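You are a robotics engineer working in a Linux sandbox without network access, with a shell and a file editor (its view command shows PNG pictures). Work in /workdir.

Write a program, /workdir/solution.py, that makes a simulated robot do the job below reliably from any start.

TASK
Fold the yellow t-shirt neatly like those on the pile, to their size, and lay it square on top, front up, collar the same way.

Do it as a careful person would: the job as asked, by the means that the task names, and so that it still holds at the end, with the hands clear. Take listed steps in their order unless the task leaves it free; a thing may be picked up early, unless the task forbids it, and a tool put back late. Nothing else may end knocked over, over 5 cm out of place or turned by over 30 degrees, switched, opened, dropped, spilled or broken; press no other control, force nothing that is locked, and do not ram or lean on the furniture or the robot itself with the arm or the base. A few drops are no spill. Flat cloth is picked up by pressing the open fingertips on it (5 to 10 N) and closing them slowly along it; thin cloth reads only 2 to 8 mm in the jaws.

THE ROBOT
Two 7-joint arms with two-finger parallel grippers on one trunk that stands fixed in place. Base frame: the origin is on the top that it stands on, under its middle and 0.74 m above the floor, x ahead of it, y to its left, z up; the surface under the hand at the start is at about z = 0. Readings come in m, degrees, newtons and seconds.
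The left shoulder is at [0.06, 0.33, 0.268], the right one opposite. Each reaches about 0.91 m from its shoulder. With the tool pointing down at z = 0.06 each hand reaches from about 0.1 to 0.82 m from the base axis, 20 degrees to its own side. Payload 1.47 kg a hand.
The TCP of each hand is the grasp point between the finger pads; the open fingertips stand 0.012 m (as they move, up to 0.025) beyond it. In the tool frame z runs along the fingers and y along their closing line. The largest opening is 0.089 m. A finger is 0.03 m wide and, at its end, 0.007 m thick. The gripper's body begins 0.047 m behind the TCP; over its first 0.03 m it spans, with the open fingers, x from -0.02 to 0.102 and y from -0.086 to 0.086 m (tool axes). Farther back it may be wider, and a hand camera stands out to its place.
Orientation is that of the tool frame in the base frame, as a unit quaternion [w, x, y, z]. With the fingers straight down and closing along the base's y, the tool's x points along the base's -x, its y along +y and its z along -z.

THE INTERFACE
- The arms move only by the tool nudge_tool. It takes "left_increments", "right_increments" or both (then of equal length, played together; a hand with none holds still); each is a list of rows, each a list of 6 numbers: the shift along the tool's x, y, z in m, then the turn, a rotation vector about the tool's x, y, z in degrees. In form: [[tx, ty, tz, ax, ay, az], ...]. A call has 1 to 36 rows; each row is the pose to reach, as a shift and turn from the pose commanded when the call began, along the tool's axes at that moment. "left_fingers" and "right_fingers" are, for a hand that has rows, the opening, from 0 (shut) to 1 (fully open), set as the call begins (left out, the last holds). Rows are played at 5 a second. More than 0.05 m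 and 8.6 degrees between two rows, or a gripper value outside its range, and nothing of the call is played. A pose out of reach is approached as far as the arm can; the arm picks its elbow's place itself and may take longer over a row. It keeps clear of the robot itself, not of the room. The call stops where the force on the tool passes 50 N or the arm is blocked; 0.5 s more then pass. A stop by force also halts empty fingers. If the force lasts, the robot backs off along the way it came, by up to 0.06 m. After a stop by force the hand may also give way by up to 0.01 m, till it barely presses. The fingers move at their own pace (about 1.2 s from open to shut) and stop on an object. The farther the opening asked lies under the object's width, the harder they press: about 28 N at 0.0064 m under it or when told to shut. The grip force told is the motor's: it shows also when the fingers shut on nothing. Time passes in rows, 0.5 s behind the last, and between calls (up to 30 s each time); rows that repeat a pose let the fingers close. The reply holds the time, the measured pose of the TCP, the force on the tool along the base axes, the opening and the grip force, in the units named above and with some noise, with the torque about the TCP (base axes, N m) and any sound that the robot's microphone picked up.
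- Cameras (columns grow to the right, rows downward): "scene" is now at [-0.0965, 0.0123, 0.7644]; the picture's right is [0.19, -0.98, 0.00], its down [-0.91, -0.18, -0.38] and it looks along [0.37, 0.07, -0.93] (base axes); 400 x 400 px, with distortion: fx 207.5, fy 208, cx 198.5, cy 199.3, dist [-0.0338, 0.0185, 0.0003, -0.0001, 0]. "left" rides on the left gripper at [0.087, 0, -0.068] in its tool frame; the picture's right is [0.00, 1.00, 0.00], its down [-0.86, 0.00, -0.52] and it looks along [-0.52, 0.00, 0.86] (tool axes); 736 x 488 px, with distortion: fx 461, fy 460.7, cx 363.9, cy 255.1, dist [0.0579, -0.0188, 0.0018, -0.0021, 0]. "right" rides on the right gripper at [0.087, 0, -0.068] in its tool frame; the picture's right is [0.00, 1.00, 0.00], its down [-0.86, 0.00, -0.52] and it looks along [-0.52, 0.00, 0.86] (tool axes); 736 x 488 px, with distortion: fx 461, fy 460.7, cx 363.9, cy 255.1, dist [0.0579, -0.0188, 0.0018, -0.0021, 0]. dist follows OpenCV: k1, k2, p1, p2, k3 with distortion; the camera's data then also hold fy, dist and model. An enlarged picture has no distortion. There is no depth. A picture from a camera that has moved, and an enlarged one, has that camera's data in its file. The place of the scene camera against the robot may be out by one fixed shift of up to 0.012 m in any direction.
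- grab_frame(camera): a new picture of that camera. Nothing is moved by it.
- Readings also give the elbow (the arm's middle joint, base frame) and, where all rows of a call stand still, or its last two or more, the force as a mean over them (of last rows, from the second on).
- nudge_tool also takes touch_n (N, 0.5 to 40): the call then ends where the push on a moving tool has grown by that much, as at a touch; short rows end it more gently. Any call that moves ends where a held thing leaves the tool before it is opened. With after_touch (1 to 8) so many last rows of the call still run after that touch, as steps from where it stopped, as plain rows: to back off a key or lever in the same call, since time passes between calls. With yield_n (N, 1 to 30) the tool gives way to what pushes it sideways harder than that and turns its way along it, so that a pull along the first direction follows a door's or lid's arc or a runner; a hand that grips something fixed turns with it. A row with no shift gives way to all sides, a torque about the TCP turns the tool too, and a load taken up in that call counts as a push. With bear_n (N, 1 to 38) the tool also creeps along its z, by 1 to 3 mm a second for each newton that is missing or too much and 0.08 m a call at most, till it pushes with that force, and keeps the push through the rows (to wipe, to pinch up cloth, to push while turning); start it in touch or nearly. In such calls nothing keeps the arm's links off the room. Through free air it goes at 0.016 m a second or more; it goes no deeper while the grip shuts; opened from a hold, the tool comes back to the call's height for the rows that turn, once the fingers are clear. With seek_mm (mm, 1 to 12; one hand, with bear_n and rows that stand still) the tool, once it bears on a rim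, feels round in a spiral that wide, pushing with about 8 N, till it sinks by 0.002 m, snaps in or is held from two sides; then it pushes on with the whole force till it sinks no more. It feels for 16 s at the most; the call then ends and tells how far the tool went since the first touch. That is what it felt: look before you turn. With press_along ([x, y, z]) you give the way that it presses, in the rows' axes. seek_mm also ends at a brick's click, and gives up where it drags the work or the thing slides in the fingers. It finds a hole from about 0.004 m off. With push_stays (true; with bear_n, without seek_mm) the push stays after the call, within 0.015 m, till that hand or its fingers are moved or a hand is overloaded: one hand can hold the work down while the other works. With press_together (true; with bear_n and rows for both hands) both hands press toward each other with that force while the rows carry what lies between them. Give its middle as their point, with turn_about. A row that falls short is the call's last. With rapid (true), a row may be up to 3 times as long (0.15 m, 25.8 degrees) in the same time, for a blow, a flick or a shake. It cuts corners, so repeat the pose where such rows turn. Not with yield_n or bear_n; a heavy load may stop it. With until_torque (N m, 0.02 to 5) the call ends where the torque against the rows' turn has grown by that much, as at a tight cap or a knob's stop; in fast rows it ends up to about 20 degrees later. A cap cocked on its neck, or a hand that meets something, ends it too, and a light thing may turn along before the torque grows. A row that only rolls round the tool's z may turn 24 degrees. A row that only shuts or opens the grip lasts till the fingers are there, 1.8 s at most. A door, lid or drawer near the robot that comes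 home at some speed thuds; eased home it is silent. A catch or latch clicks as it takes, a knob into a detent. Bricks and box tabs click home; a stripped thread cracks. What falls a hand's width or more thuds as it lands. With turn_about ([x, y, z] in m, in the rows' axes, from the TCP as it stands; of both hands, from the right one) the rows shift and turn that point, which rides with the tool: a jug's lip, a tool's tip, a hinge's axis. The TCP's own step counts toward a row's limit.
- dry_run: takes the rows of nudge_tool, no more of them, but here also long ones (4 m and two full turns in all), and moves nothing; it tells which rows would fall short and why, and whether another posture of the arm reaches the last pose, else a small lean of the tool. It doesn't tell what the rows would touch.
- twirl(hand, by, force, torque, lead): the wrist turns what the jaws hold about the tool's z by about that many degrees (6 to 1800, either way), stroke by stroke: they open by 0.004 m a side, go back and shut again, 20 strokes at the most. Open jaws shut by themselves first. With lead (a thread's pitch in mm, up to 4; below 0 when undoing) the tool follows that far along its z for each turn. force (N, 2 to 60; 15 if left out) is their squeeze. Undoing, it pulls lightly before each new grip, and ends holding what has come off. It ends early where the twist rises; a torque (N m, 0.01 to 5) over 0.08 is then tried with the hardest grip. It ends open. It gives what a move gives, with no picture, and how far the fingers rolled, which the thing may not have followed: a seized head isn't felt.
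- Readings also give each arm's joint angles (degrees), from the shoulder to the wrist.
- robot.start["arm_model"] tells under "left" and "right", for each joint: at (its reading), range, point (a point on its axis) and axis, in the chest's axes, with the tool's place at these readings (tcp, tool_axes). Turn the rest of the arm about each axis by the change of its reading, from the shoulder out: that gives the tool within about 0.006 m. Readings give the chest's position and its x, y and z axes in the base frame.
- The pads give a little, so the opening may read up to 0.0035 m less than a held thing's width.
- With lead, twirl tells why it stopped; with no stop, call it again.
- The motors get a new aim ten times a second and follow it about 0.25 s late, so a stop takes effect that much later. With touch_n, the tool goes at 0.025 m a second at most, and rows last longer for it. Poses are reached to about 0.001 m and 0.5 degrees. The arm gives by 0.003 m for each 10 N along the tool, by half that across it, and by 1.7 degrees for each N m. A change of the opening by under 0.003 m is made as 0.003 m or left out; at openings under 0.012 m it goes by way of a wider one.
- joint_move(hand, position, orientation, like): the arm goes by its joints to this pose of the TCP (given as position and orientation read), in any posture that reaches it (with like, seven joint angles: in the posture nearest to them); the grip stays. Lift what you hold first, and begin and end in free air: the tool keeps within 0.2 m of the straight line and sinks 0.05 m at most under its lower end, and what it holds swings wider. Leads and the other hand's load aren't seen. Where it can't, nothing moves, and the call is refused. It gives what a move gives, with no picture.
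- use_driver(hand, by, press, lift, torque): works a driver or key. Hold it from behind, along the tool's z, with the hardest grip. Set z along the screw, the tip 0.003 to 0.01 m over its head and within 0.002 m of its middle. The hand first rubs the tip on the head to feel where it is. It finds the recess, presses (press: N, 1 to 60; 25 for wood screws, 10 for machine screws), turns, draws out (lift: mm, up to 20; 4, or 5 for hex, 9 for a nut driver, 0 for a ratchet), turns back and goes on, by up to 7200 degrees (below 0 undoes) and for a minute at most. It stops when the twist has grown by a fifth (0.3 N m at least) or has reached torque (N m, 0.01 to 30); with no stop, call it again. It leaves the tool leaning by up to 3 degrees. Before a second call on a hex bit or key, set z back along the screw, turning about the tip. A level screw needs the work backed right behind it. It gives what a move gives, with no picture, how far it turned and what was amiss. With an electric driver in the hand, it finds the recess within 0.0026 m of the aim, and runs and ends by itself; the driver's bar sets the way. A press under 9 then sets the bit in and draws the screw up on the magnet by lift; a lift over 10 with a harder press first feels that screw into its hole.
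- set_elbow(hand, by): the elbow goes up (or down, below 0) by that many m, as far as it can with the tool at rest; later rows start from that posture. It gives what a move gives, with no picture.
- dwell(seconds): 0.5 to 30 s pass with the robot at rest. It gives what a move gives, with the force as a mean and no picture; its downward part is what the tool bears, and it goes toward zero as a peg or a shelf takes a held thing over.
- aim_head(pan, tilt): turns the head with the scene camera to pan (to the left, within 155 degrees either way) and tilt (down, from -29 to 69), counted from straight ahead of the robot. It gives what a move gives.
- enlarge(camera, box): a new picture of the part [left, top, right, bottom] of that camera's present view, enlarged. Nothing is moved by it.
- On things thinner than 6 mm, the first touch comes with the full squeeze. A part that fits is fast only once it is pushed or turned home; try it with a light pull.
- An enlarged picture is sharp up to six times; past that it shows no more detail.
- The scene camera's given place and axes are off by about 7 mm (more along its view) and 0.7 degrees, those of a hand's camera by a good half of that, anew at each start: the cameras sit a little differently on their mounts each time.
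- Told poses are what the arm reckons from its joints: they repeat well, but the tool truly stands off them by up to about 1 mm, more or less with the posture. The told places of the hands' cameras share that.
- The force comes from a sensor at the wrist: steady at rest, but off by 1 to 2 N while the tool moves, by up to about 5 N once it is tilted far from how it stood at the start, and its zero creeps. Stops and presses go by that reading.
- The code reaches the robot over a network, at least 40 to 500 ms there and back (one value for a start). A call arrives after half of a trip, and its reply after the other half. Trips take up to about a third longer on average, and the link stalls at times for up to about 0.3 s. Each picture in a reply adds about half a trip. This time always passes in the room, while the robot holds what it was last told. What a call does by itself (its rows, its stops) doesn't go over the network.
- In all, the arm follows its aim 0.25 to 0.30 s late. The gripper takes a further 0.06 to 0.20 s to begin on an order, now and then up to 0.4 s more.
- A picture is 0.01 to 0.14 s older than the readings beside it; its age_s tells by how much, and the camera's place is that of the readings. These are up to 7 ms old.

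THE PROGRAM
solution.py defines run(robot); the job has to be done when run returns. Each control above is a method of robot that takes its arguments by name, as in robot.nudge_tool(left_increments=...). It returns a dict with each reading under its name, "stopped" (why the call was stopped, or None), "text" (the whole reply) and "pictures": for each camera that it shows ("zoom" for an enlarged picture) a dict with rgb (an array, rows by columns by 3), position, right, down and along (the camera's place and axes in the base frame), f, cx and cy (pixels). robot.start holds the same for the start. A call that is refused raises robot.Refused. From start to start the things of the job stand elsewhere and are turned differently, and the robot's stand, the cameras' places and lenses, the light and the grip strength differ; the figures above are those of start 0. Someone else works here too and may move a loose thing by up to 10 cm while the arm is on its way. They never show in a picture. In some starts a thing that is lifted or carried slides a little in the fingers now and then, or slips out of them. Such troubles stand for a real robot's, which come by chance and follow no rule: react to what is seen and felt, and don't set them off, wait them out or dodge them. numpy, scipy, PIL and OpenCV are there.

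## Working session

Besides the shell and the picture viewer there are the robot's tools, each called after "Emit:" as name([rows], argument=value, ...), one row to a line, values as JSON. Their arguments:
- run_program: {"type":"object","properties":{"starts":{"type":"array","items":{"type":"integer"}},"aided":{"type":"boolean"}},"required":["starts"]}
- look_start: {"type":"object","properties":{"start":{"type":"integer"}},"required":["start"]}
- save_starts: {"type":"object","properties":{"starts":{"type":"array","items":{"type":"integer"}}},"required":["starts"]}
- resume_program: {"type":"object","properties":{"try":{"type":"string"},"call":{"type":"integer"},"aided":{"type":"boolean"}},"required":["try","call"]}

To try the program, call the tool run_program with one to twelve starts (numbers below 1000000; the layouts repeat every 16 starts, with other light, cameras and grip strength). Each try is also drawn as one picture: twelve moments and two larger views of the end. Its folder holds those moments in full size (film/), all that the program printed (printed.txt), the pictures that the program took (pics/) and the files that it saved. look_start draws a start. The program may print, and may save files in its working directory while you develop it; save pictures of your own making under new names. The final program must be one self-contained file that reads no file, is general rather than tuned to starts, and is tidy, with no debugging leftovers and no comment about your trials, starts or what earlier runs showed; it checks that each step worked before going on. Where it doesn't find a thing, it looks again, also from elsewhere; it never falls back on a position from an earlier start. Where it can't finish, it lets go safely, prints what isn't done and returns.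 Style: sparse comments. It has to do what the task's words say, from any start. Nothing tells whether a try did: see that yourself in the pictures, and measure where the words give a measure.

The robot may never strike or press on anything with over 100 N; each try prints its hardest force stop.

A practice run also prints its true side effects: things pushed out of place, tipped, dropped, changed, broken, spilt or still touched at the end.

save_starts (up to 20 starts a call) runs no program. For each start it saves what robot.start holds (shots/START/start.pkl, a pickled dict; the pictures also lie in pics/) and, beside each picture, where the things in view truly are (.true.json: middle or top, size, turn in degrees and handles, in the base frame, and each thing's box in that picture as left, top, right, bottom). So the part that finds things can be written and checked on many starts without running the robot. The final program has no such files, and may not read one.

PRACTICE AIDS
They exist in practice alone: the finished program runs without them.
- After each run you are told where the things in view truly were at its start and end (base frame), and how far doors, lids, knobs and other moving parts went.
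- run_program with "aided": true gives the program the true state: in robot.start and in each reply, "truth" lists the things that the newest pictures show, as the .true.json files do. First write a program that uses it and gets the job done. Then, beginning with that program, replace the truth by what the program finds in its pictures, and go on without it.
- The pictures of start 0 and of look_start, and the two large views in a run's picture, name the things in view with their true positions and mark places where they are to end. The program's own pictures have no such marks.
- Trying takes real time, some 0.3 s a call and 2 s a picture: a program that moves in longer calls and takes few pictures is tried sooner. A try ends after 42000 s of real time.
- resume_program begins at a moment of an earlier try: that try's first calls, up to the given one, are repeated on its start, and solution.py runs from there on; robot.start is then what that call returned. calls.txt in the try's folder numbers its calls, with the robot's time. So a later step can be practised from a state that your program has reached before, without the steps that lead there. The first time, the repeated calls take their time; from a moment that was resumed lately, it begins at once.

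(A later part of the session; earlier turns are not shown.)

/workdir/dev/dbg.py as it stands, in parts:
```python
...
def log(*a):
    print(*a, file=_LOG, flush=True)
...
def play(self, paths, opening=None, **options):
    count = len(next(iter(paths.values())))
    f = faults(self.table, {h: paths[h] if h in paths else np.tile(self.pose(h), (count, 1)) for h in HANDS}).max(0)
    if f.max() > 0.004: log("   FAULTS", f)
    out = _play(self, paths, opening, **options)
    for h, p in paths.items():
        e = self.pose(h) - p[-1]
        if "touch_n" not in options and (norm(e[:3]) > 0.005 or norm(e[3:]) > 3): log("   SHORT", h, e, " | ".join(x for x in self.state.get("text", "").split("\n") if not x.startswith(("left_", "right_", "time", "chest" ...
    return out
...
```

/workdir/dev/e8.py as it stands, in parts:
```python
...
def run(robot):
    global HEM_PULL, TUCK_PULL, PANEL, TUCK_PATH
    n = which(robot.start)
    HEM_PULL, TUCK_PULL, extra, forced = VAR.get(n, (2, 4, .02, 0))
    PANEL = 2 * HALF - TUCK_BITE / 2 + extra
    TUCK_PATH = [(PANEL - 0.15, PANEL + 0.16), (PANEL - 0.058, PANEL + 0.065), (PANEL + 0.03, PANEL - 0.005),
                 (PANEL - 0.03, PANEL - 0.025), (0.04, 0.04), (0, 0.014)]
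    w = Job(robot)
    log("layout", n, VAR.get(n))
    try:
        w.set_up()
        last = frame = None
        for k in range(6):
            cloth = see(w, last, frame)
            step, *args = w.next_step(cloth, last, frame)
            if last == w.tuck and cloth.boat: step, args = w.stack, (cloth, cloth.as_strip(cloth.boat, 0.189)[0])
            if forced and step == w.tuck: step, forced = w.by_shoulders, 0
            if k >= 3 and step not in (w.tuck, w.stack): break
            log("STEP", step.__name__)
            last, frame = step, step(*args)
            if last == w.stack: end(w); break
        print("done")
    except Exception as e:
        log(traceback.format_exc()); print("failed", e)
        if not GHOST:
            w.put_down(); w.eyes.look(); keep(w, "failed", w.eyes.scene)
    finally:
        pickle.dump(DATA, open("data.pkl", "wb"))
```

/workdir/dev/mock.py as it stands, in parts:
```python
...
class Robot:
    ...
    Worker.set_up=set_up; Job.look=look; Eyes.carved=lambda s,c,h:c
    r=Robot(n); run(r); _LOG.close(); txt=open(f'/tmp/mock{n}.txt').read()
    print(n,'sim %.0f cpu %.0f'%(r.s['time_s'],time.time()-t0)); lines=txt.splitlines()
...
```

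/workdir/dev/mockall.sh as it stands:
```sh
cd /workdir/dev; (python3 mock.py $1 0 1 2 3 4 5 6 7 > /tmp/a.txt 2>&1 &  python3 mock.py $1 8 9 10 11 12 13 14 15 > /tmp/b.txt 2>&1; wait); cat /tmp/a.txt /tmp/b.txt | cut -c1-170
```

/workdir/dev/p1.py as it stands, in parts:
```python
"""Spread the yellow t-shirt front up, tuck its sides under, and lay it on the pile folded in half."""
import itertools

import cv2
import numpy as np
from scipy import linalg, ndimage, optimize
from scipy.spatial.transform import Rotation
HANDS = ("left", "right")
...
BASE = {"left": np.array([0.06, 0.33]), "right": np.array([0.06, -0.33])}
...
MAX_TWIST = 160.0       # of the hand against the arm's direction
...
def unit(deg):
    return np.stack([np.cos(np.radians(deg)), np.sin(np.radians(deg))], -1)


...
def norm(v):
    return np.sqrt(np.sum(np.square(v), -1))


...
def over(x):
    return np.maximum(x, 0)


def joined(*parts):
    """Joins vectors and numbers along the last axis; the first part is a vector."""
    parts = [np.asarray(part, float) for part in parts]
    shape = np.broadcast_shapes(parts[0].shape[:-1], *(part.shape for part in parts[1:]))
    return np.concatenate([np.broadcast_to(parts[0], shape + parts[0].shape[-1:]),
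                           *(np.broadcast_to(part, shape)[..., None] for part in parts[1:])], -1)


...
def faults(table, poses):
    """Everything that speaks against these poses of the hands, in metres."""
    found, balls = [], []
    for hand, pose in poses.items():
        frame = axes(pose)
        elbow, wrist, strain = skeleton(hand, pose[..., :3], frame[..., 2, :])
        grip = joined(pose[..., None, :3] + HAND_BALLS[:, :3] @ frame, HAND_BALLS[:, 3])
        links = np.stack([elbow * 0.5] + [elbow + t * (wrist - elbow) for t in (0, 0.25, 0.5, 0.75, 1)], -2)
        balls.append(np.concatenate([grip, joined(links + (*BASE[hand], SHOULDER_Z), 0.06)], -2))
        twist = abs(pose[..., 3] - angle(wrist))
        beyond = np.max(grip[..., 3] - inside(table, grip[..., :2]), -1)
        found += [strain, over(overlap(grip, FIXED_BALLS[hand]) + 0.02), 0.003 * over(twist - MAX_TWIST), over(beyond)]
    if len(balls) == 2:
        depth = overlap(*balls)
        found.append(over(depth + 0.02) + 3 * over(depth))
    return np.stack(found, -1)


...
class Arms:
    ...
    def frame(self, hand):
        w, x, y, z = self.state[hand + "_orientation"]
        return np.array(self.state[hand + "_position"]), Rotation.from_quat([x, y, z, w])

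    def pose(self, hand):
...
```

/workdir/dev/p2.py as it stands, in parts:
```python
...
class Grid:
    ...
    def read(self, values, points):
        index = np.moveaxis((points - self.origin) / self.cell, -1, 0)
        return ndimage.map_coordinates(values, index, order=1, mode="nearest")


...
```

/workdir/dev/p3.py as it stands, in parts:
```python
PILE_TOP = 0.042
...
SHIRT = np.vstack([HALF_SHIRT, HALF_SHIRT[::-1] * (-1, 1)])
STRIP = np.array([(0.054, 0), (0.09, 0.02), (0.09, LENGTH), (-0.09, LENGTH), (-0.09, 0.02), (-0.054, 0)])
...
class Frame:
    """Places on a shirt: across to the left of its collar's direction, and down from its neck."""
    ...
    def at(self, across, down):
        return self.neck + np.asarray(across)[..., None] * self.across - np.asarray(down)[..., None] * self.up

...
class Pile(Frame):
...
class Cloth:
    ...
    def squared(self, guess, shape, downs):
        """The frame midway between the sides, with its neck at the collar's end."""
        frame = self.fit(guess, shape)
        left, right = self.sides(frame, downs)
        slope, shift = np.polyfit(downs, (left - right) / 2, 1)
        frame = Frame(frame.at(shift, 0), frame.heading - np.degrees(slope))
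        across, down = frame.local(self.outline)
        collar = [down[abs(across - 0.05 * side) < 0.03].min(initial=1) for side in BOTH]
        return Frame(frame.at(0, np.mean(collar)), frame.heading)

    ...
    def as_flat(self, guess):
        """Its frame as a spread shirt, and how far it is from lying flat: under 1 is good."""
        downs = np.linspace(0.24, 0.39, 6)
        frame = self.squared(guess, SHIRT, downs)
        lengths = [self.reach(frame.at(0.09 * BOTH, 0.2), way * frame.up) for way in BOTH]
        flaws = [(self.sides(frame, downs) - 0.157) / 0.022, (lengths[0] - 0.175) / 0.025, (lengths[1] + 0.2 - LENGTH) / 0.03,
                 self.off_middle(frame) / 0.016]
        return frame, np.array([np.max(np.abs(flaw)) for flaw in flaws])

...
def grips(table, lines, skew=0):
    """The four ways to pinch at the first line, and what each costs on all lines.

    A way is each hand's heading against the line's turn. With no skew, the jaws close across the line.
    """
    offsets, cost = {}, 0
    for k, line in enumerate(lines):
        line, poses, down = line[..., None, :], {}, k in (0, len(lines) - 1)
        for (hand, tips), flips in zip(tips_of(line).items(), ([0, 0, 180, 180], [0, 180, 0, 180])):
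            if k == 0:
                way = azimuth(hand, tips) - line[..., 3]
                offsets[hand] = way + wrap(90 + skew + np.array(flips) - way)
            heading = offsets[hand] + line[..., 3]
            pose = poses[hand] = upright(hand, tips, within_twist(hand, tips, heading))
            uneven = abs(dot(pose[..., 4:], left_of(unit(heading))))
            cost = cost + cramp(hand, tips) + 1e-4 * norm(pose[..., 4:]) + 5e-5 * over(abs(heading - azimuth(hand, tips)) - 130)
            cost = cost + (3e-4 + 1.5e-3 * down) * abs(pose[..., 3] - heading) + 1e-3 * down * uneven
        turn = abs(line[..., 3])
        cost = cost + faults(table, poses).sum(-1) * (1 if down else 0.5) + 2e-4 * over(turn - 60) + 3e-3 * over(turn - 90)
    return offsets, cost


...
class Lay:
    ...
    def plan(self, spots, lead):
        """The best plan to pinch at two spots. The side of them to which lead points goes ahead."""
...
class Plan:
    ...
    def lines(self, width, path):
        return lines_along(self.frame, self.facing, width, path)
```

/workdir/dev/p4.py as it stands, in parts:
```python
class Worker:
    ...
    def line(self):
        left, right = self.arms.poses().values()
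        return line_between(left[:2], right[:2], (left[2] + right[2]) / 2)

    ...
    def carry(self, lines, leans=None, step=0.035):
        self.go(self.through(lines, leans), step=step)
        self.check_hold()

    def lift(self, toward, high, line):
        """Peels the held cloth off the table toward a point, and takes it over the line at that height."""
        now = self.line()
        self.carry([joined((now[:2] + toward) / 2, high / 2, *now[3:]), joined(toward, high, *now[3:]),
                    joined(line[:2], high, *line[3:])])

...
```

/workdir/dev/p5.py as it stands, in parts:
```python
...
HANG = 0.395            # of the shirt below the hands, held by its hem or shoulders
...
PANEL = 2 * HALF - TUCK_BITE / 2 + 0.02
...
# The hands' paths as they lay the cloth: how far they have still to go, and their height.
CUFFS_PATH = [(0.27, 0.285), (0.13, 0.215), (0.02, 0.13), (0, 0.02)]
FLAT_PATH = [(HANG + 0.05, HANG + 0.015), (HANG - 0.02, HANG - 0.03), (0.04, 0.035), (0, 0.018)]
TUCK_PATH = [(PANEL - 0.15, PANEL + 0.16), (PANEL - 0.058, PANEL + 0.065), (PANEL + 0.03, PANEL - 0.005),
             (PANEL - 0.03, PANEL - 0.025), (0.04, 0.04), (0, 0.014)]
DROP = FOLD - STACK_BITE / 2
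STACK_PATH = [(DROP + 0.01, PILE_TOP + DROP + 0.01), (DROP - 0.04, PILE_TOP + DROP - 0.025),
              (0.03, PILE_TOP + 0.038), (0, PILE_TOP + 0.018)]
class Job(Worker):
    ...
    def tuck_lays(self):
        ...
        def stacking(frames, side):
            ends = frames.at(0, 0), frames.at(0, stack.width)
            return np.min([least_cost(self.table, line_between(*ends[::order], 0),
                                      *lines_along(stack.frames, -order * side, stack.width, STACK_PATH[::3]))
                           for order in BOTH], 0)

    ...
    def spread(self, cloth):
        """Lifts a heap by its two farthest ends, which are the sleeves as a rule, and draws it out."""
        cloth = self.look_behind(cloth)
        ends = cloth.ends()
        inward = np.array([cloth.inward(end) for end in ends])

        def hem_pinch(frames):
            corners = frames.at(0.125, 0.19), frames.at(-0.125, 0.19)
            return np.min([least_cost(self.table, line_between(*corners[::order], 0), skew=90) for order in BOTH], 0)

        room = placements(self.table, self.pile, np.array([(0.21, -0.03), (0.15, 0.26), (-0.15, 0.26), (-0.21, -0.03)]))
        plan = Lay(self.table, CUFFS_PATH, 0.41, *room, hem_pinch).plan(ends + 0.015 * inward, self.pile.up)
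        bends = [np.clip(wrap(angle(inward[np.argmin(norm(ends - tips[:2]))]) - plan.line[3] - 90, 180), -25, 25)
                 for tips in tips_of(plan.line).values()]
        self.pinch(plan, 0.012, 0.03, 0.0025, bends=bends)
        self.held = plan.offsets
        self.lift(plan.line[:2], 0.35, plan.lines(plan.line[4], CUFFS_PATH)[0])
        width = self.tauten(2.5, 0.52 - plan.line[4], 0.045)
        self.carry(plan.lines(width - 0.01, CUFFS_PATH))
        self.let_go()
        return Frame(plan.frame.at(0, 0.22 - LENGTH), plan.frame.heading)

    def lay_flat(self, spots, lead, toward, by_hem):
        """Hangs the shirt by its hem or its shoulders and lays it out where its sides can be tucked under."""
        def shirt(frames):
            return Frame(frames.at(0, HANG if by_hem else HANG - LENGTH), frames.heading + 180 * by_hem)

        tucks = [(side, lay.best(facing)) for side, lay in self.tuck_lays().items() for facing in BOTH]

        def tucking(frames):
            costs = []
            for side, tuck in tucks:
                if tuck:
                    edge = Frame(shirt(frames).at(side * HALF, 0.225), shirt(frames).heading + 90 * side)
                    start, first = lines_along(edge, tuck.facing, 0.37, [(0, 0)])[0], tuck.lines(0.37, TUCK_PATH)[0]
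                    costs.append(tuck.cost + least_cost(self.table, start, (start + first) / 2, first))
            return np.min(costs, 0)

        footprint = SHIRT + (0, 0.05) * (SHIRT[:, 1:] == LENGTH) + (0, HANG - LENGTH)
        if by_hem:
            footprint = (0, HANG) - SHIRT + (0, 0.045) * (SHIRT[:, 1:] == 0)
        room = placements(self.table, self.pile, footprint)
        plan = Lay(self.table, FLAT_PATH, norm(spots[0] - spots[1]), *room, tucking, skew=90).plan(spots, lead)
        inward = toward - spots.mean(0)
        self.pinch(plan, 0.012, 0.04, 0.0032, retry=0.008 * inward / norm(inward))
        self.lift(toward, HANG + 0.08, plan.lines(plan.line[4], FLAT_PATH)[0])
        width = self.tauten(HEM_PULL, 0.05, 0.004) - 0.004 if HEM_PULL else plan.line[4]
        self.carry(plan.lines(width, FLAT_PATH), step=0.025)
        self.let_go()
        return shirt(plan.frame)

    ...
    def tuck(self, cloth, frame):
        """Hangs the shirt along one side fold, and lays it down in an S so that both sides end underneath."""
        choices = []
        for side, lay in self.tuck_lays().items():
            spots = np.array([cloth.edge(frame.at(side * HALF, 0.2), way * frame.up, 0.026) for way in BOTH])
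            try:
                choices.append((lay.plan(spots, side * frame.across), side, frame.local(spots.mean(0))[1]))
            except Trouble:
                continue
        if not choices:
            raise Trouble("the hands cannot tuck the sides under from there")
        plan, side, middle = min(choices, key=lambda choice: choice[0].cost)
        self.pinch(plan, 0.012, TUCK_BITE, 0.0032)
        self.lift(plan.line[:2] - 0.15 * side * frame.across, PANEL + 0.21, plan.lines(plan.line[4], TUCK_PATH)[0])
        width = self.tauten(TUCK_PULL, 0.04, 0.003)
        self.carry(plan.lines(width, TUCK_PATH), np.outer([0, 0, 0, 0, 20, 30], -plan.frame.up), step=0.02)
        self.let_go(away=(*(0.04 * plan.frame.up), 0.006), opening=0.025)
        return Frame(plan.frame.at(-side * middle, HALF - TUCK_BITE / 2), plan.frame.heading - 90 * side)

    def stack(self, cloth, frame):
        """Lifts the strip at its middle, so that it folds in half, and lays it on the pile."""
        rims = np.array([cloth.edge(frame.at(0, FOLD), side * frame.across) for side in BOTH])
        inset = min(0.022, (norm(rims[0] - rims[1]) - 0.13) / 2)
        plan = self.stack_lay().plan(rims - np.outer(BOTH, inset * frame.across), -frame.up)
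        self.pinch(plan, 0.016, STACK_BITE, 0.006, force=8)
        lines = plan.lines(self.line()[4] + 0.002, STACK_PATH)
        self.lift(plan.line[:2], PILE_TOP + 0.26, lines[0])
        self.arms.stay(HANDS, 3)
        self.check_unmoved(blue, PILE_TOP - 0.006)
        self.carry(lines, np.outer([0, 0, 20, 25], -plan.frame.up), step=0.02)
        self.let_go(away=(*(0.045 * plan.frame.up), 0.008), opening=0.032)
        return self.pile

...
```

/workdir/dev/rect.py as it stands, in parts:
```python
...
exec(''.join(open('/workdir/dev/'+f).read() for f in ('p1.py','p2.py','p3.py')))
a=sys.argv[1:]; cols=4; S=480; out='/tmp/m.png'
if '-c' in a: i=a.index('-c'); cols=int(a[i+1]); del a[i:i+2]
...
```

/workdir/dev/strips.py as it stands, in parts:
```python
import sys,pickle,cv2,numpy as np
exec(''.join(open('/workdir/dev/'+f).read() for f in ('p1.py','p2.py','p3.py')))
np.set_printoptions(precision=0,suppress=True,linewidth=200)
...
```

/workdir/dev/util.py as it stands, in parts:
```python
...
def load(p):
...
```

```bash
cd /workdir/dev; python3 - <<'E'
s=open('p1.py').read()
s=s.replace("found.append(over(depth + 0.02) + 3 * over(depth))","found.append(over(depth + 0.02) + 5 * over(depth - 0.025))")
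s=s.replace("found += [strain, over(","found += [3 * strain, over(")
s=s.replace("from scipy import linalg, ndimage, optimize","from scipy import linalg, ndimage, optimize, stats").replace("import itertools\n\n","")
open('p1.py','w').write(s)
s=open('p3.py').read()
s=s.replace("np.polyfit(downs, (left - right) / 2, 1)","stats.siegelslopes((left - right) / 2, downs)")
s=s.replace("downs = np.linspace(0.24, 0.39, 6)","downs = np.linspace(0.23, 0.38, 7)")
open('p3.py','w').write(s)
s=open('p4.py').read()
s=s.replace('''    def lift(self, toward, high, line):
        """Peels the held cloth off the table toward a point, and takes it over the line at that height."""
        now = self.line()
        self.carry([joined((now[:2] + toward) / 2, high / 2, *now[3:]), joined(toward, high, *now[3:]),
                    joined(line[:2], high, *line[3:])])''','''    def lift(self, toward, line):
        """Peels the held cloth off the table toward a point, and takes it to the line."""
        now = self.line()
        self.carry([joined(toward, line[2], *now[3:]), joined(line[:4], now[4])])''')
open('p4.py','w').write(s)
s=open('p5.py').read()
s=s.replace("CUFFS_PATH = [(0.27, 0.285),","CUFFS_PATH = [(0.26, 0.35), (0.27, 0.285),")
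s=s.replace("FLAT_PATH = [(HANG + 0.05, HANG + 0.015),","FLAT_PATH = [(HANG + 0.03, HANG + 0.075), (HANG + 0.05, HANG + 0.015),")
s=s.replace("TUCK_PATH = [(PANEL - 0.15, PANEL + 0.16),","TUCK_PATH = [(PANEL - 0.18, PANEL + 0.19),")
s=s.replace("STACK_PATH = [(DROP + 0.01, PILE_TOP + DROP + 0.01),","STACK_PATH = [(DROP - 0.01, PILE_TOP + DROP + 0.06), (DROP + 0.01, PILE_TOP + DROP + 0.01),")
s=s.replace("STACK_PATH[::3]","STACK_PATH[::2]").replace("np.outer([0, 0, 20, 25]","np.outer([0, 0, 0, 20, 25]")
s=s.replace("self.lift(plan.line[:2], 0.35, plan","self.lift(plan.line[:2], plan").replace("self.lift(toward, HANG + 0.08, plan","self.lift(toward, plan").replace("frame.across, PANEL + 0.21, plan","frame.across, plan").replace("self.lift(plan.line[:2], PILE_TOP + 0.26, lines[0])","self.lift(plan.line[:2], lines[0])")
open('p5.py','w').write(s)
s=open('e8.py').read()
s=s.replace("TUCK_PATH = [(PANEL - 0.15, PANEL + 0.16),","TUCK_PATH = [(PANEL - 0.18, PANEL + 0.19),")
s=s.replace("last, frame = step, step(*args)","last, frame = step, step(*args)\n            DATA.setdefault('frames', []).append((step.__name__, frame.neck, frame.heading))")
open('e8.py','w').write(s)
s=open('mock.py').read()
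s=s.replace("    r=Robot(n); run(r);","    DATA['frames']=[]; r=Robot(n); run(r); pickle.dump(DATA['frames'],open(f'/tmp/frames{n}.pkl','wb'));")
open('mock.py','w').write(s)
E
cat > plans.py <<'E'
import pickle,numpy as np
exec(''.join(open('/workdir/dev/'+f).read() for f in ('p1.py','p2.py','p3.py')))
L=pickle.load(open('/workdir/dev/layouts.pkl','rb')); ims=[]
for n in range(16):
    im=np.full((330,450,3),255,np.uint8); px=lambda p:np.stack([225-np.asarray(p)[...,1]*300,280-np.asarray(p)[...,0]*300],-1).astype(np.int32)
    l=L[n]; cv2.polylines(im,[px(l['table'])],True,(0,0,0),1)
    P=Pile(l['pile']+0.1145*unit(l['p']),l['p'],.189,.229); cv2.fillPoly(im,[px(P.corners)],(200,120,60)); cv2.circle(im,tuple(px(P.neck)),4,(0,0,0),-1)
    for b in BASE.values(): cv2.circle(im,tuple(px(b)),20,(100,100,100),-1)
    for name,neck,h in pickle.load(open(f'/tmp/frames{n}.pkl','rb')):
        F=Frame(neck,h); sh,c={'spread':(np.array([(.21,.19),(.15,.435),(-.15,.435),(-.21,.19)]),(0,160,0)),'tuck':(STRIP,(0,0,255)),'stack':(None,0),'by_hem':(SHIRT,(0,170,220))}.get(name,(SHIRT,(200,0,200)))
        if sh is not None: cv2.polylines(im,[px(F.at(*sh.T))],True,c,2)
    cv2.putText(im,str(n),(5,20),0,0.7,(0,0,0),2); ims.append(im)
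cv2.imwrite('/tmp/m.png',np.vstack([np.hstack(ims[i:i+4]) for i in range(0,16,4)]))
E
python3 /tmp/c.py | grep hem | cut -c1-150; bash mockall.sh e8.py | grep -v "^done" | grep "sim\|FAULT\|Trace\|hem\|Error" | cut -c1-140; python3 plans.py
```

```text
0 hem l flaws [5.14 0.24 1.93 1.04] boat dh -2 hull [-17. 162.] neck in plan [-19.   9.] dh -4 [[152, 153, 0], [152, 155, 0]]
1 hem l flaws [0.23 0.08 0.6  0.02] boat dh -2 hull [  0. 165.] neck in plan [ -6. -10.] dh 0 [[162, 160, 154], [161, 159, 161]]
2 hem l flaws [0.64 0.2  0.17 0.19] boat dh 4 hull [  3. 164.] neck in plan [-11. -14.] dh -1 [[159, 154, 141], [158, 153, 142]]
3 hem l flaws [0.64 0.24 0.1  0.04] boat dh -2 hull [ -1. 162.] neck in plan [-10. -18.] dh -1 [[159, 154, 140], [157, 154, 141]]
4 hem l flaws [0.41 0.12 0.8  0.01] boat dh -1 hull [ -1. 164.] neck in plan [-21. -14.] dh -2 [[162, 162, 153], [164, 160, 167]]
5 hem l flaws [2.05 0.2  0.53 0.29] boat dh 3 hull [ -5. 168.] neck in plan [ -9. -12.] dh -1 [[144, 136, 108], [144, 136, 114]]
6 hem l flaws [0.18 0.2  1.33 0.15] boat dh 1 hull [  2. 166.] neck in plan [-19.  -1.] dh -4 [[161, 159, 171], [160, 160, 130]]
7 hem l flaws [1.36 0.92 0.93 1.6 ] boat dh -5 hull [-26. 155.] neck in plan [-1. 19.] dh -2 [[144, 142, 126], [149, 143, 5]]
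8 hem l flaws [0.32 0.12 0.8  0.19] boat dh -2 hull [  3. 167.] neck in plan [ 12. -18.] dh 3 [[163, 161, 174], [160, 161, 156]]
13 hem l flaws [0.77 0.24 0.37 0.25] boat dh -2 hull [ -4. 161.] neck in plan [13. -6.] dh 2 [[156, 153, 137], [159, 154, 137]]
14 hem l flaws [0.64 0.32 0.07 0.29] boat dh -3 hull [  4. 159.] neck in plan [ -1. -12.] dh 2 [[157, 154, 141], [159, 153, 141]]
15 hem l flaws [7.14 0.8  2.63 0.46] boat dh 13 hull [  7. 156.] neck in plan [-90.  38.] dh -17 [[162, 151, 0], [157, 157, 0]]
0 sim 129 cpu 58
   STEP by_hem   PLAN cost 0.451 [ 0.447 -0.18   0.     0.     0.236] {'left': 0, 'right': 0} [0.32 0.18] 140.0 -1.0 crowd 0.015 cpu 1.4
      FAULTS [0.001 0.    0.    0.021 0.    0.    0.    0.    0.   ] #19 {} rows=22 t=52.7 real=25 
      FAULTS [0.    0.    0.    0.025 0.    0.    0.    0.    0.   ] #20 {} rows=3 t=54.0 real=25 
      FAULTS [0.    0.    0.    0.039 0.001 0.    0.    0.    0.   ] #21 {} rows=36 t=61.9 real=25 
1 sim 125 cpu 33
   STEP by_hem   PLAN cost 0.592 [ 0.462 -0.174  0.    19.885  0.236] {'left': 0, 'right': 0} [ 0.48 -0.28] -60.0 1.0 crowd 0.005 cpu 1.2
      FAULTS [0.    0.    0.    0.    0.    0.007 0.    0.    0.   ] #47 {} rows=8 t=113.7 real=91 
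2 sim 128 cpu 23
   STEP by_hem   PLAN cost 0.552 [ 0.493 -0.279  0.     0.     0.236] {'left': 0, 'right': 0} [ 0.46 -0.28] -60.0 1.0 crowd 0.007 cpu 1.2
      FAULTS [0.    0.    0.    0.    0.    0.004 0.    0.    0.   ] #51 {} rows=8 t=117.1 real=115 
3 sim 159 cpu 28
   STEP by_hem   PLAN cost 0.324 [ 0.451 -0.287  0.     9.549  0.236] {'left': 0, 'right': 0} [ 0.44 -0.36] -70.0 1.0 crowd 0.005 cpu 1.2
4 sim 126 cpu 16
   STEP by_hem   PLAN cost 0.475 [ 0.442 -0.174  0.    19.885  0.236] {'left': 0, 'right': 0} [ 0.46 -0.24] -60.0 1.0 crowd 0.005 cpu 1.2
5 sim 126 cpu 26
   STEP by_hem   PLAN cost 0.402 [ 0.462 -0.174  0.    19.885  0.236] {'left': 0, 'right': 0} [ 0.48 -0.28] -60.0 1.0 crowd 0.005 cpu 1.5
6 sim 120 cpu 16
   STEP by_hem   PLAN cost 0.141 [ 0.373 -0.076  0.    30.029  0.236] {'left': 0, 'right': 0} [0.32 0.14] 130.0 -1.0 crowd 0.006 cpu 1.1
7 sim 125 cpu 11
   STEP by_hem   PLAN cost 0.363 [ 0.416 -0.068  0.    50.048  0.237] {'left': 0, 'right': 0} [0.26 0.2 ] 130.0 -1.0 crowd 0.039 cpu 1.0
8 sim 124 cpu 29
   STEP by_hem   PLAN cost 0.268 [ 0.491 -0.247  0.     9.549  0.236] {'left': 0, 'right': 0} [ 0.4  -0.44] -70.0 1.0 crowd 0.006 cpu 1.1
9 sim 130 cpu 54
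   STEP by_hem   PLAN cost 0.578 [ 0.453 -0.36   0.     0.     0.236] {'left': 0, 'right': 0} [ 0.42 -0.44] -80.0 1.0 crowd 0.027 cpu 1.2
      FAULTS [0.033 0.    0.    0.    0.    0.    0.    0.    0.   ] #28 {} rows=7 t=63.2 real=65 
10 sim 129 cpu 19
   STEP by_hem   PLAN cost 0.584 [ 0.431 -0.267  0.     9.549  0.236] {'left': 0, 'right': 0} [ 0.42 -0.4 ] -80.0 1.0 crowd 0.024 cpu 1.2
      FAULTS [0.   0.01 0.   0.   0.   0.   0.   0.   0.  ] #50 {} rows=11 t=117.6 real=102 
11 sim 129 cpu 19
   STEP by_hem   PLAN cost 0.622 [ 0.453 -0.36   0.     0.     0.236] {'left': 0, 'right': 0} [ 0.42 -0.4 ] -80.0 1.0 crowd 0.024 cpu 1.2
12 sim 138 cpu 15
      FAULTS [0.    0.    0.    0.    0.    0.    0.041 0.    0.   ] #1 {} rows=3 t=1.3 real=121 
      FAULTS [0.    0.    0.    0.    0.001 0.    0.    0.008 0.   ] #11 {} rows=21 t=31.5 real=124 
   STEP by_hem   PLAN cost 0.901 [ 0.411 -0.267  0.     9.549  0.236] {'left': 0, 'right': 0} [ 0.36 -0.42] -80.0 1.0 crowd 0.029 cpu 1.3
      FAULTS [0.    0.013 0.    0.    0.    0.    0.    0.    0.   ] #56 {} rows=19 t=129.8 real=136 
13 sim 153 cpu 45
   STEP by_hem   PLAN cost 0.309 [ 0.487 -0.16   0.     0.     0.236] {'left': 0, 'right': 0} [0.48 0.38] 90.0 -1.0 crowd 0.005 cpu 1.6
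14 sim 126 cpu 14
   STEP by_hem   PLAN cost 0.369 [ 0.471 -0.287  0.     9.549  0.236] {'left': 0, 'right': 0} [ 0.46 -0.44] -70.0 1.0 crowd 0.059 cpu 1.2
      FAULTS [0.047 0.    0.    0.    0.    0.    0.    0.    0.   ] #26 {} rows=8 t=61.6 real=190 
      FAULTS [0.014 0.    0.    0.    0.    0.    0.    0.    0.   ] #27 {} rows=3 t=62.9 real=191 
15 sim 121 cpu 26
   STEP by_hem   PLAN cost 0.289 [ 0.43   0.333  0.    -9.832  0.236] {'left': 180, 'right': 0} [0.28 0.26] 170.0 -1.0 crowd 0.010 cpu 1.5
      FAULTS [0.    0.    0.    0.017 0.001 0.    0.    0.001 0.   ] #19 {} rows=27 t=56.1 real=211 
```

View /tmp/m.png

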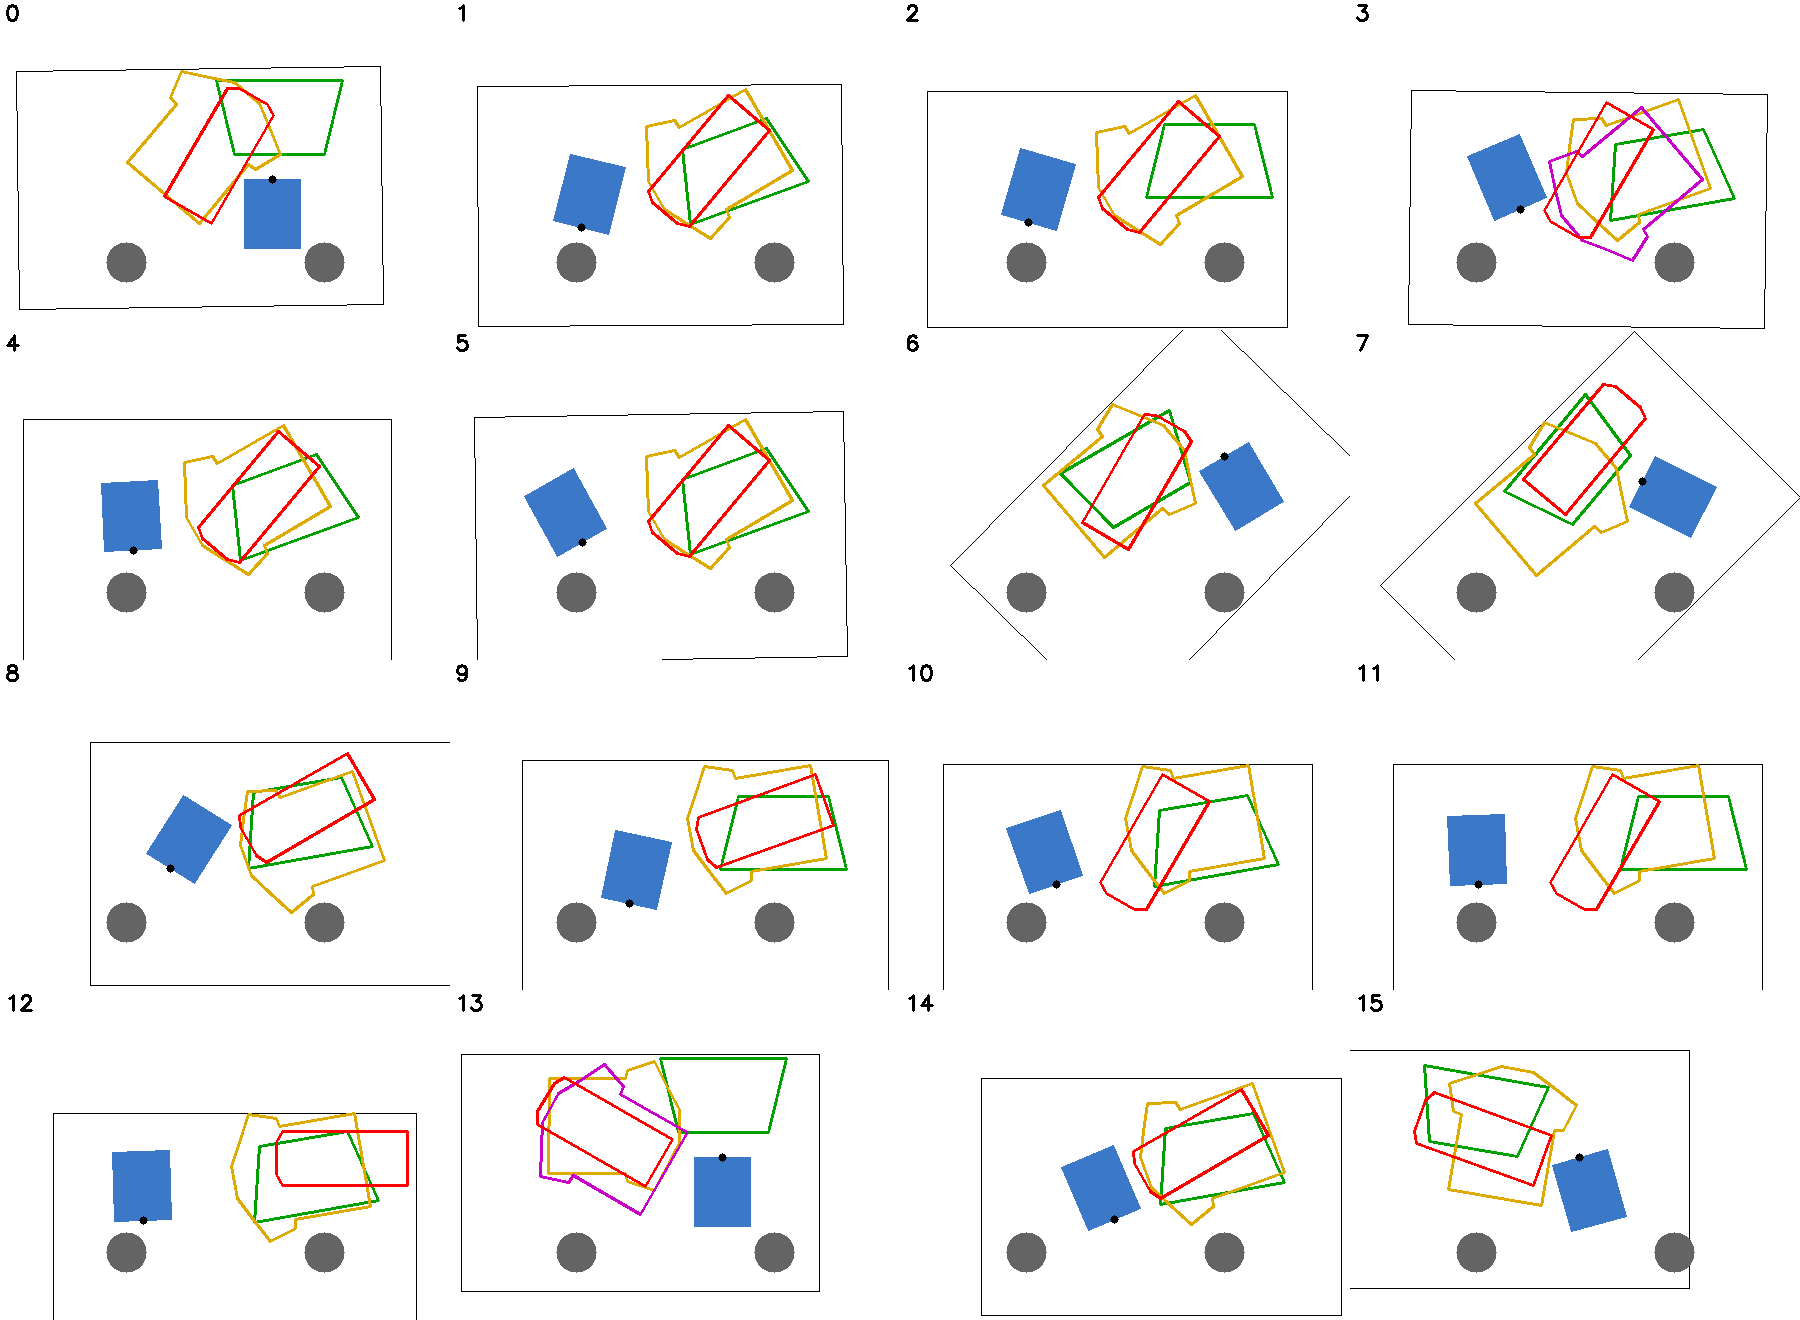

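```bash
cd /workdir/dev; python3 - <<'E'
s=open('p1.py').read()
s=s.replace("0.003 * over(twist - MAX_TWIST), over(beyond)]","0.003 * over(twist - MAX_TWIST), 3 * over(beyond)]")
open('p1.py','w').write(s)
s=open('p3.py').read()
s=s.replace("+ 1e-3 * down * uneven","+ 1e-3 * down * (uneven + over(norm(pose[..., 4:]) - 12))")
open('p3.py','w').write(s)
s=open('p5.py').read()
s=s.replace("[(HANG + 0.03, HANG + 0.075), (HANG + 0.05, HANG + 0.015),","[(HANG + 0.045, HANG + 0.065), (HANG + 0.045, HANG + 0.015),")
open('p5.py','w').write(s)
s=open('dbg.py').read()
s=s.replace('''for h in HANDS}).max(0)
    if f.max() > 0.004: log("   FAULTS", f)''','''for h in HANDS})
    if f.max() > 0.006: log("   FAULTS", f.max(0), {h[0]: p[np.argmax(f.max(1))].round(2).tolist() for h, p in paths.items()})''')
open('dbg.py','w').write(s)
E
sed -i 's/cut -c1-170/cut -c1-230/' mockall.sh; bash mockall.sh e8.py > /tmp/mock.out; grep "sim\|FAULT\|Trace\|hem\|Error\|stack" /tmp/mock.out | cut -c1-200; python3 plans.py
```

```text
0 sim 126 cpu 23
   STEP by_hem   PLAN cost 0.467 [ 0.447 -0.18   0.     0.     0.236] {'left': 0, 'right': 0} [0.44 0.38] 90.0 -1.0 crowd 0.005 cpu 1.6
   STEP stack   PLAN cost 0.387 [  0.458   0.028   0.    -39.768   0.138] {'left': 90, 'right': -90} [ 0.133 -0.158] 180.0 -1.0 crowd 0.000 cpu 0.0
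1 sim 125 cpu 23
   STEP by_hem   PLAN cost 0.594 [ 0.491 -0.207  0.     9.549  0.236] {'left': 0, 'right': 0} [ 0.48 -0.28] -60.0 1.0 crowd 0.005 cpu 1.1
   STEP stack   PLAN cost 0.573 [  0.395  -0.111   0.    -40.034   0.138] {'left': 89, 'right': -90} [0.37  0.263] 346.0 1.0 crowd 0.000 cpu 0.0
      FAULTS [0.    0.    0.    0.    0.    0.007 0.    0.    0.   ] {'l': [0.19, 0.38, 0.25, 76.0, -30.66, -9.22], 'r': [0.15, 0.24, 0.25, -79.2, -19.28, 17.64]} #47 {} rows=8 t=113.9 real=46 
2 sim 128 cpu 26
   STEP by_hem   PLAN cost 0.554 [ 0.493 -0.279  0.     0.     0.236] {'left': 0, 'right': 0} [ 0.46 -0.3 ] -60.0 1.0 crowd 0.007 cpu 1.2
   STEP stack   PLAN cost 0.515 [  0.375  -0.111   0.    -40.034   0.138] {'left': 89, 'right': -90} [0.385 0.265] 344.0 1.0 crowd 0.000 cpu 0.0
3 sim 159 cpu 47
   STEP by_hem   PLAN cost 0.340 [ 0.451 -0.287  0.     9.549  0.236] {'left': 0, 'right': 0} [ 0.44 -0.36] -70.0 1.0 crowd 0.005 cpu 1.3
   STEP stack   PLAN cost 0.262 [  0.364  -0.078   0.    -30.215   0.138] {'left': 89, 'right': -90} [0.422 0.261] 23.0 1.0 crowd 0.000 cpu 0.0
4 sim 127 cpu 17
   STEP by_hem   PLAN cost 0.476 [ 0.471 -0.187  0.     9.549  0.236] {'left': 0, 'right': 0} [ 0.46 -0.24] -60.0 1.0 crowd 0.005 cpu 1.3
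   STEP stack   PLAN cost 0.446 [  0.375  -0.111   0.    -40.034   0.138] {'left': 89, 'right': -90} [0.399 0.317] 3.0 1.0 crowd 0.000 cpu 0.0
5 sim 126 cpu 21
   STEP by_hem   PLAN cost 0.408 [ 0.462 -0.174  0.    19.885  0.236] {'left': 0, 'right': 0} [ 0.48 -0.28] -60.0 1.0 crowd 0.005 cpu 1.6
   STEP stack   PLAN cost 0.383 [  0.395  -0.111   0.    -40.034   0.138] {'left': 89, 'right': -90} [0.401 0.407] 29.0 1.0 crowd 0.000 cpu 0.0
6 sim 120 cpu 16
   STEP by_hem   PLAN cost 0.142 [ 0.373 -0.076  0.    30.029  0.236] {'left': 0, 'right': 0} [0.32 0.14] 130.0 -1.0 crowd 0.006 cpu 1.2
   STEP stack   PLAN cost 0.134 [  0.427  -0.04    0.    -29.835   0.139] {'left': 89, 'right': -90} [ 0.338 -0.434] 211.0 -1.0 crowd 0.000 cpu 0.0
7 sim 124 cpu 12
   STEP by_hem   PLAN cost 0.363 [ 0.476 -0.128  0.    50.048  0.237] {'left': 0, 'right': 0} [0.26 0.2 ] 130.0 -1.0 crowd 0.039 cpu 1.1
   STEP stack   PLAN cost 0.250 [  0.538  -0.033   0.    -39.768   0.138] {'left': -90, 'right': -89} [ 0.338 -0.404] 243.0 -1.0 crowd 0.000 cpu 0.0
8 sim 124 cpu 20
   STEP by_hem   PLAN cost 0.289 [ 0.491 -0.247  0.     9.549  0.236] {'left': 0, 'right': 0} [ 0.4  -0.44] -70.0 1.0 crowd 0.006 cpu 1.2
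   STEP stack   PLAN cost 0.121 [  0.44   -0.273   0.    -60.147   0.139] {'left': 90, 'right': -90} [0.408 0.074] 328.0 1.0 crowd 0.000 cpu 0.0
9 sim 130 cpu 13
   STEP by_hem   PLAN cost 0.611 [ 0.453 -0.36   0.     0.     0.236] {'left': 0, 'right': 0} [ 0.42 -0.44] -80.0 1.0 crowd 0.027 cpu 1.1
      FAULTS [0.033 0.    0.    0.    0.    0.    0.    0.    0.   ] {'l': [0.54, -0.42, 0.02, -80.0, 30.97, -49.28], 'r': [0.3, -0.46, 0.02, -80.0, -0.0, 0.0]} #28 {} rows=7 t=63.2 real=29 
   STEP stack   PLAN cost 0.455 [  0.396  -0.301   0.    -69.921   0.139] {'left': 89, 'right': -90} [0.318 0.111] 348.0 1.0 crowd 0.000 cpu 0.0
10 sim 130 cpu 28
   STEP by_hem   PLAN cost 0.590 [ 0.453 -0.299  0.     0.     0.236] {'left': 0, 'right': 0} [ 0.42 -0.3 ] -70.0 1.0 crowd 0.023 cpu 1.1
   STEP stack   PLAN cost 0.474 [  0.324  -0.098   0.    -30.215   0.138] {'left': 90, 'right': -90} [0.375 0.295] 19.0 1.0 crowd 0.000 cpu 0.0
      FAULTS [0.   0.01 0.   0.   0.   0.   0.   0.   0.  ] {'l': [0.16, 0.29, 0.25, 109.0, -41.08, 10.87], 'r': [0.2, 0.16, 0.25, -71.0, 1.97, 1.88]} #51 {} rows=11 t=118.3 real=60 
11 sim 129 cpu 28
   STEP by_hem   PLAN cost 0.634 [ 0.453 -0.36   0.     0.     0.236] {'left': 0, 'right': 0} [ 0.42 -0.3 ] -80.0 1.0 crowd 0.024 cpu 1.3
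   STEP stack   PLAN cost 0.519 [  0.324  -0.098   0.    -30.215   0.138] {'left': 90, 'right': -89} [0.387 0.329] 2.0 1.0 crowd 0.000 cpu 0.0
12 sim 136 cpu 20
      FAULTS [0.    0.    0.    0.    0.    0.    0.041 0.    0.   ] {'l': [0.39, 0.04, 0.28, -180.0, 0.0, 0.0], 'r': [0.42, -0.33, 0.24, -175.69, 0.2, 3.22]} #1 {} rows=3 t=1.3 real=88 
   STEP by_hem   PLAN cost 0.928 [ 0.393 -0.299  0.     0.     0.236] {'left': 0, 'right': 0} [ 0.36 -0.38] -80.0 1.0 crowd 0.029 cpu 1.4
   STEP stack   PLAN cost 0.670 [  0.353  -0.35    0.    -80.009   0.139] {'left': 90, 'right': -90} [0.367 0.28 ] 2.0 1.0 crowd 0.000 cpu 0.0
      FAULTS [0.    0.013 0.    0.    0.    0.    0.    0.    0.   ] {'l': [0.16, 0.34, 0.25, 51.21, -44.68, -5.85], 'r': [0.16, 0.2, 0.25, -78.66, 1.58, -0.04]} #55 {} rows=19 t=126.5 real=108 
13 sim 156 cpu 42
      FAULTS [0.014 0.    0.    0.    0.    0.    0.    0.    0.012] {'l': [0.14, 0.24, 0.35, -43.22, -21.56, 23.61], 'r': [0.29, 0.09, 0.35, -43.22, -6.15, 6.31]} #10 {} rows=3 t=24.0 real=111 
   STEP by_hem   PLAN cost 0.323 [ 0.43   0.393  0.    -9.832  0.236] {'left': 0, 'right': 0} [0.48 0.38] 90.0 -1.0 crowd 0.005 cpu 1.7
   STEP stack   PLAN cost 0.237 [ 0.462  0.235  0.    59.941  0.138] {'left': 90, 'right': -90} [ 0.174 -0.158] 180.0 -1.0 crowd 0.000 cpu 0.0
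14 sim 126 cpu 16
   STEP by_hem   PLAN cost 0.400 [ 0.471 -0.287  0.     9.549  0.236] {'left': 0, 'right': 0} [ 0.46 -0.44] -70.0 1.0 crowd 0.059 cpu 1.2
      FAULTS [0.047 0.    0.    0.    0.    0.    0.    0.    0.   ] {'l': [0.58, -0.4, 0.02, -70.0, 33.45, -48.06], 'r': [0.34, -0.48, 0.02, -70.0, -0.02, 0.0]} #26 {} rows=8 t=61.6 real=162 
      FAULTS [0.014 0.    0.    0.    0.    0.    0.    0.    0.   ] {'l': [0.58, -0.4, 0.06, -70.0, 34.95, -50.23], 'r': [0.34, -0.48, 0.06, -70.0, -0.02, 0.0]} #27 {} rows=3 t=62.9 real=162 
   STEP stack   PLAN cost 0.171 [  0.42   -0.253   0.    -60.147   0.139] {'left': 89, 'right': -89} [0.353 0.113] 23.0 1.0 crowd 0.000 cpu 0.0
15 sim 126 cpu 27
   STEP by_hem   PLAN cost 0.315 [ 0.43   0.333  0.    -9.832  0.236] {'left': 180, 'right': 180} [0.28 0.26] 170.0 -1.0 crowd 0.010 cpu 1.6
      FAULTS [0.    0.    0.    0.016 0.    0.    0.    0.    0.   ] {'l': [0.73, 0.3, 0.46, 157.01, 64.66, -0.61], 'r': [0.69, 0.07, 0.46, 170.0, 31.99, 21.38]} #17 {} rows=22 t=50.3 real=182 
      FAULTS [0.    0.    0.    0.016 0.    0.    0.    0.    0.   ] {'l': [0.74, 0.31, 0.46, 157.01, 80.38, -0.43], 'r': [0.69, 0.06, 0.46, 170.0, 31.99, 21.38]} #18 {} rows=3 t=51.6 real=182 
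      FAULTS [0.    0.    0.    0.016 0.    0.    0.    0.    0.   ] {'l': [0.74, 0.31, 0.41, 157.83, 74.11, -0.3], 'r': [0.69, 0.06, 0.41, 170.0, 26.69, 17.07]} #19 {} rows=36 t=59.5 real=183 
   STEP stack   PLAN cost 0.123 [ 0.437  0.305  0.    69.923  0.138] {'left': 90, 'right': -89} [ 0.181 -0.072] 196.0 -1.0 crowd 0.000 cpu 0.0
```

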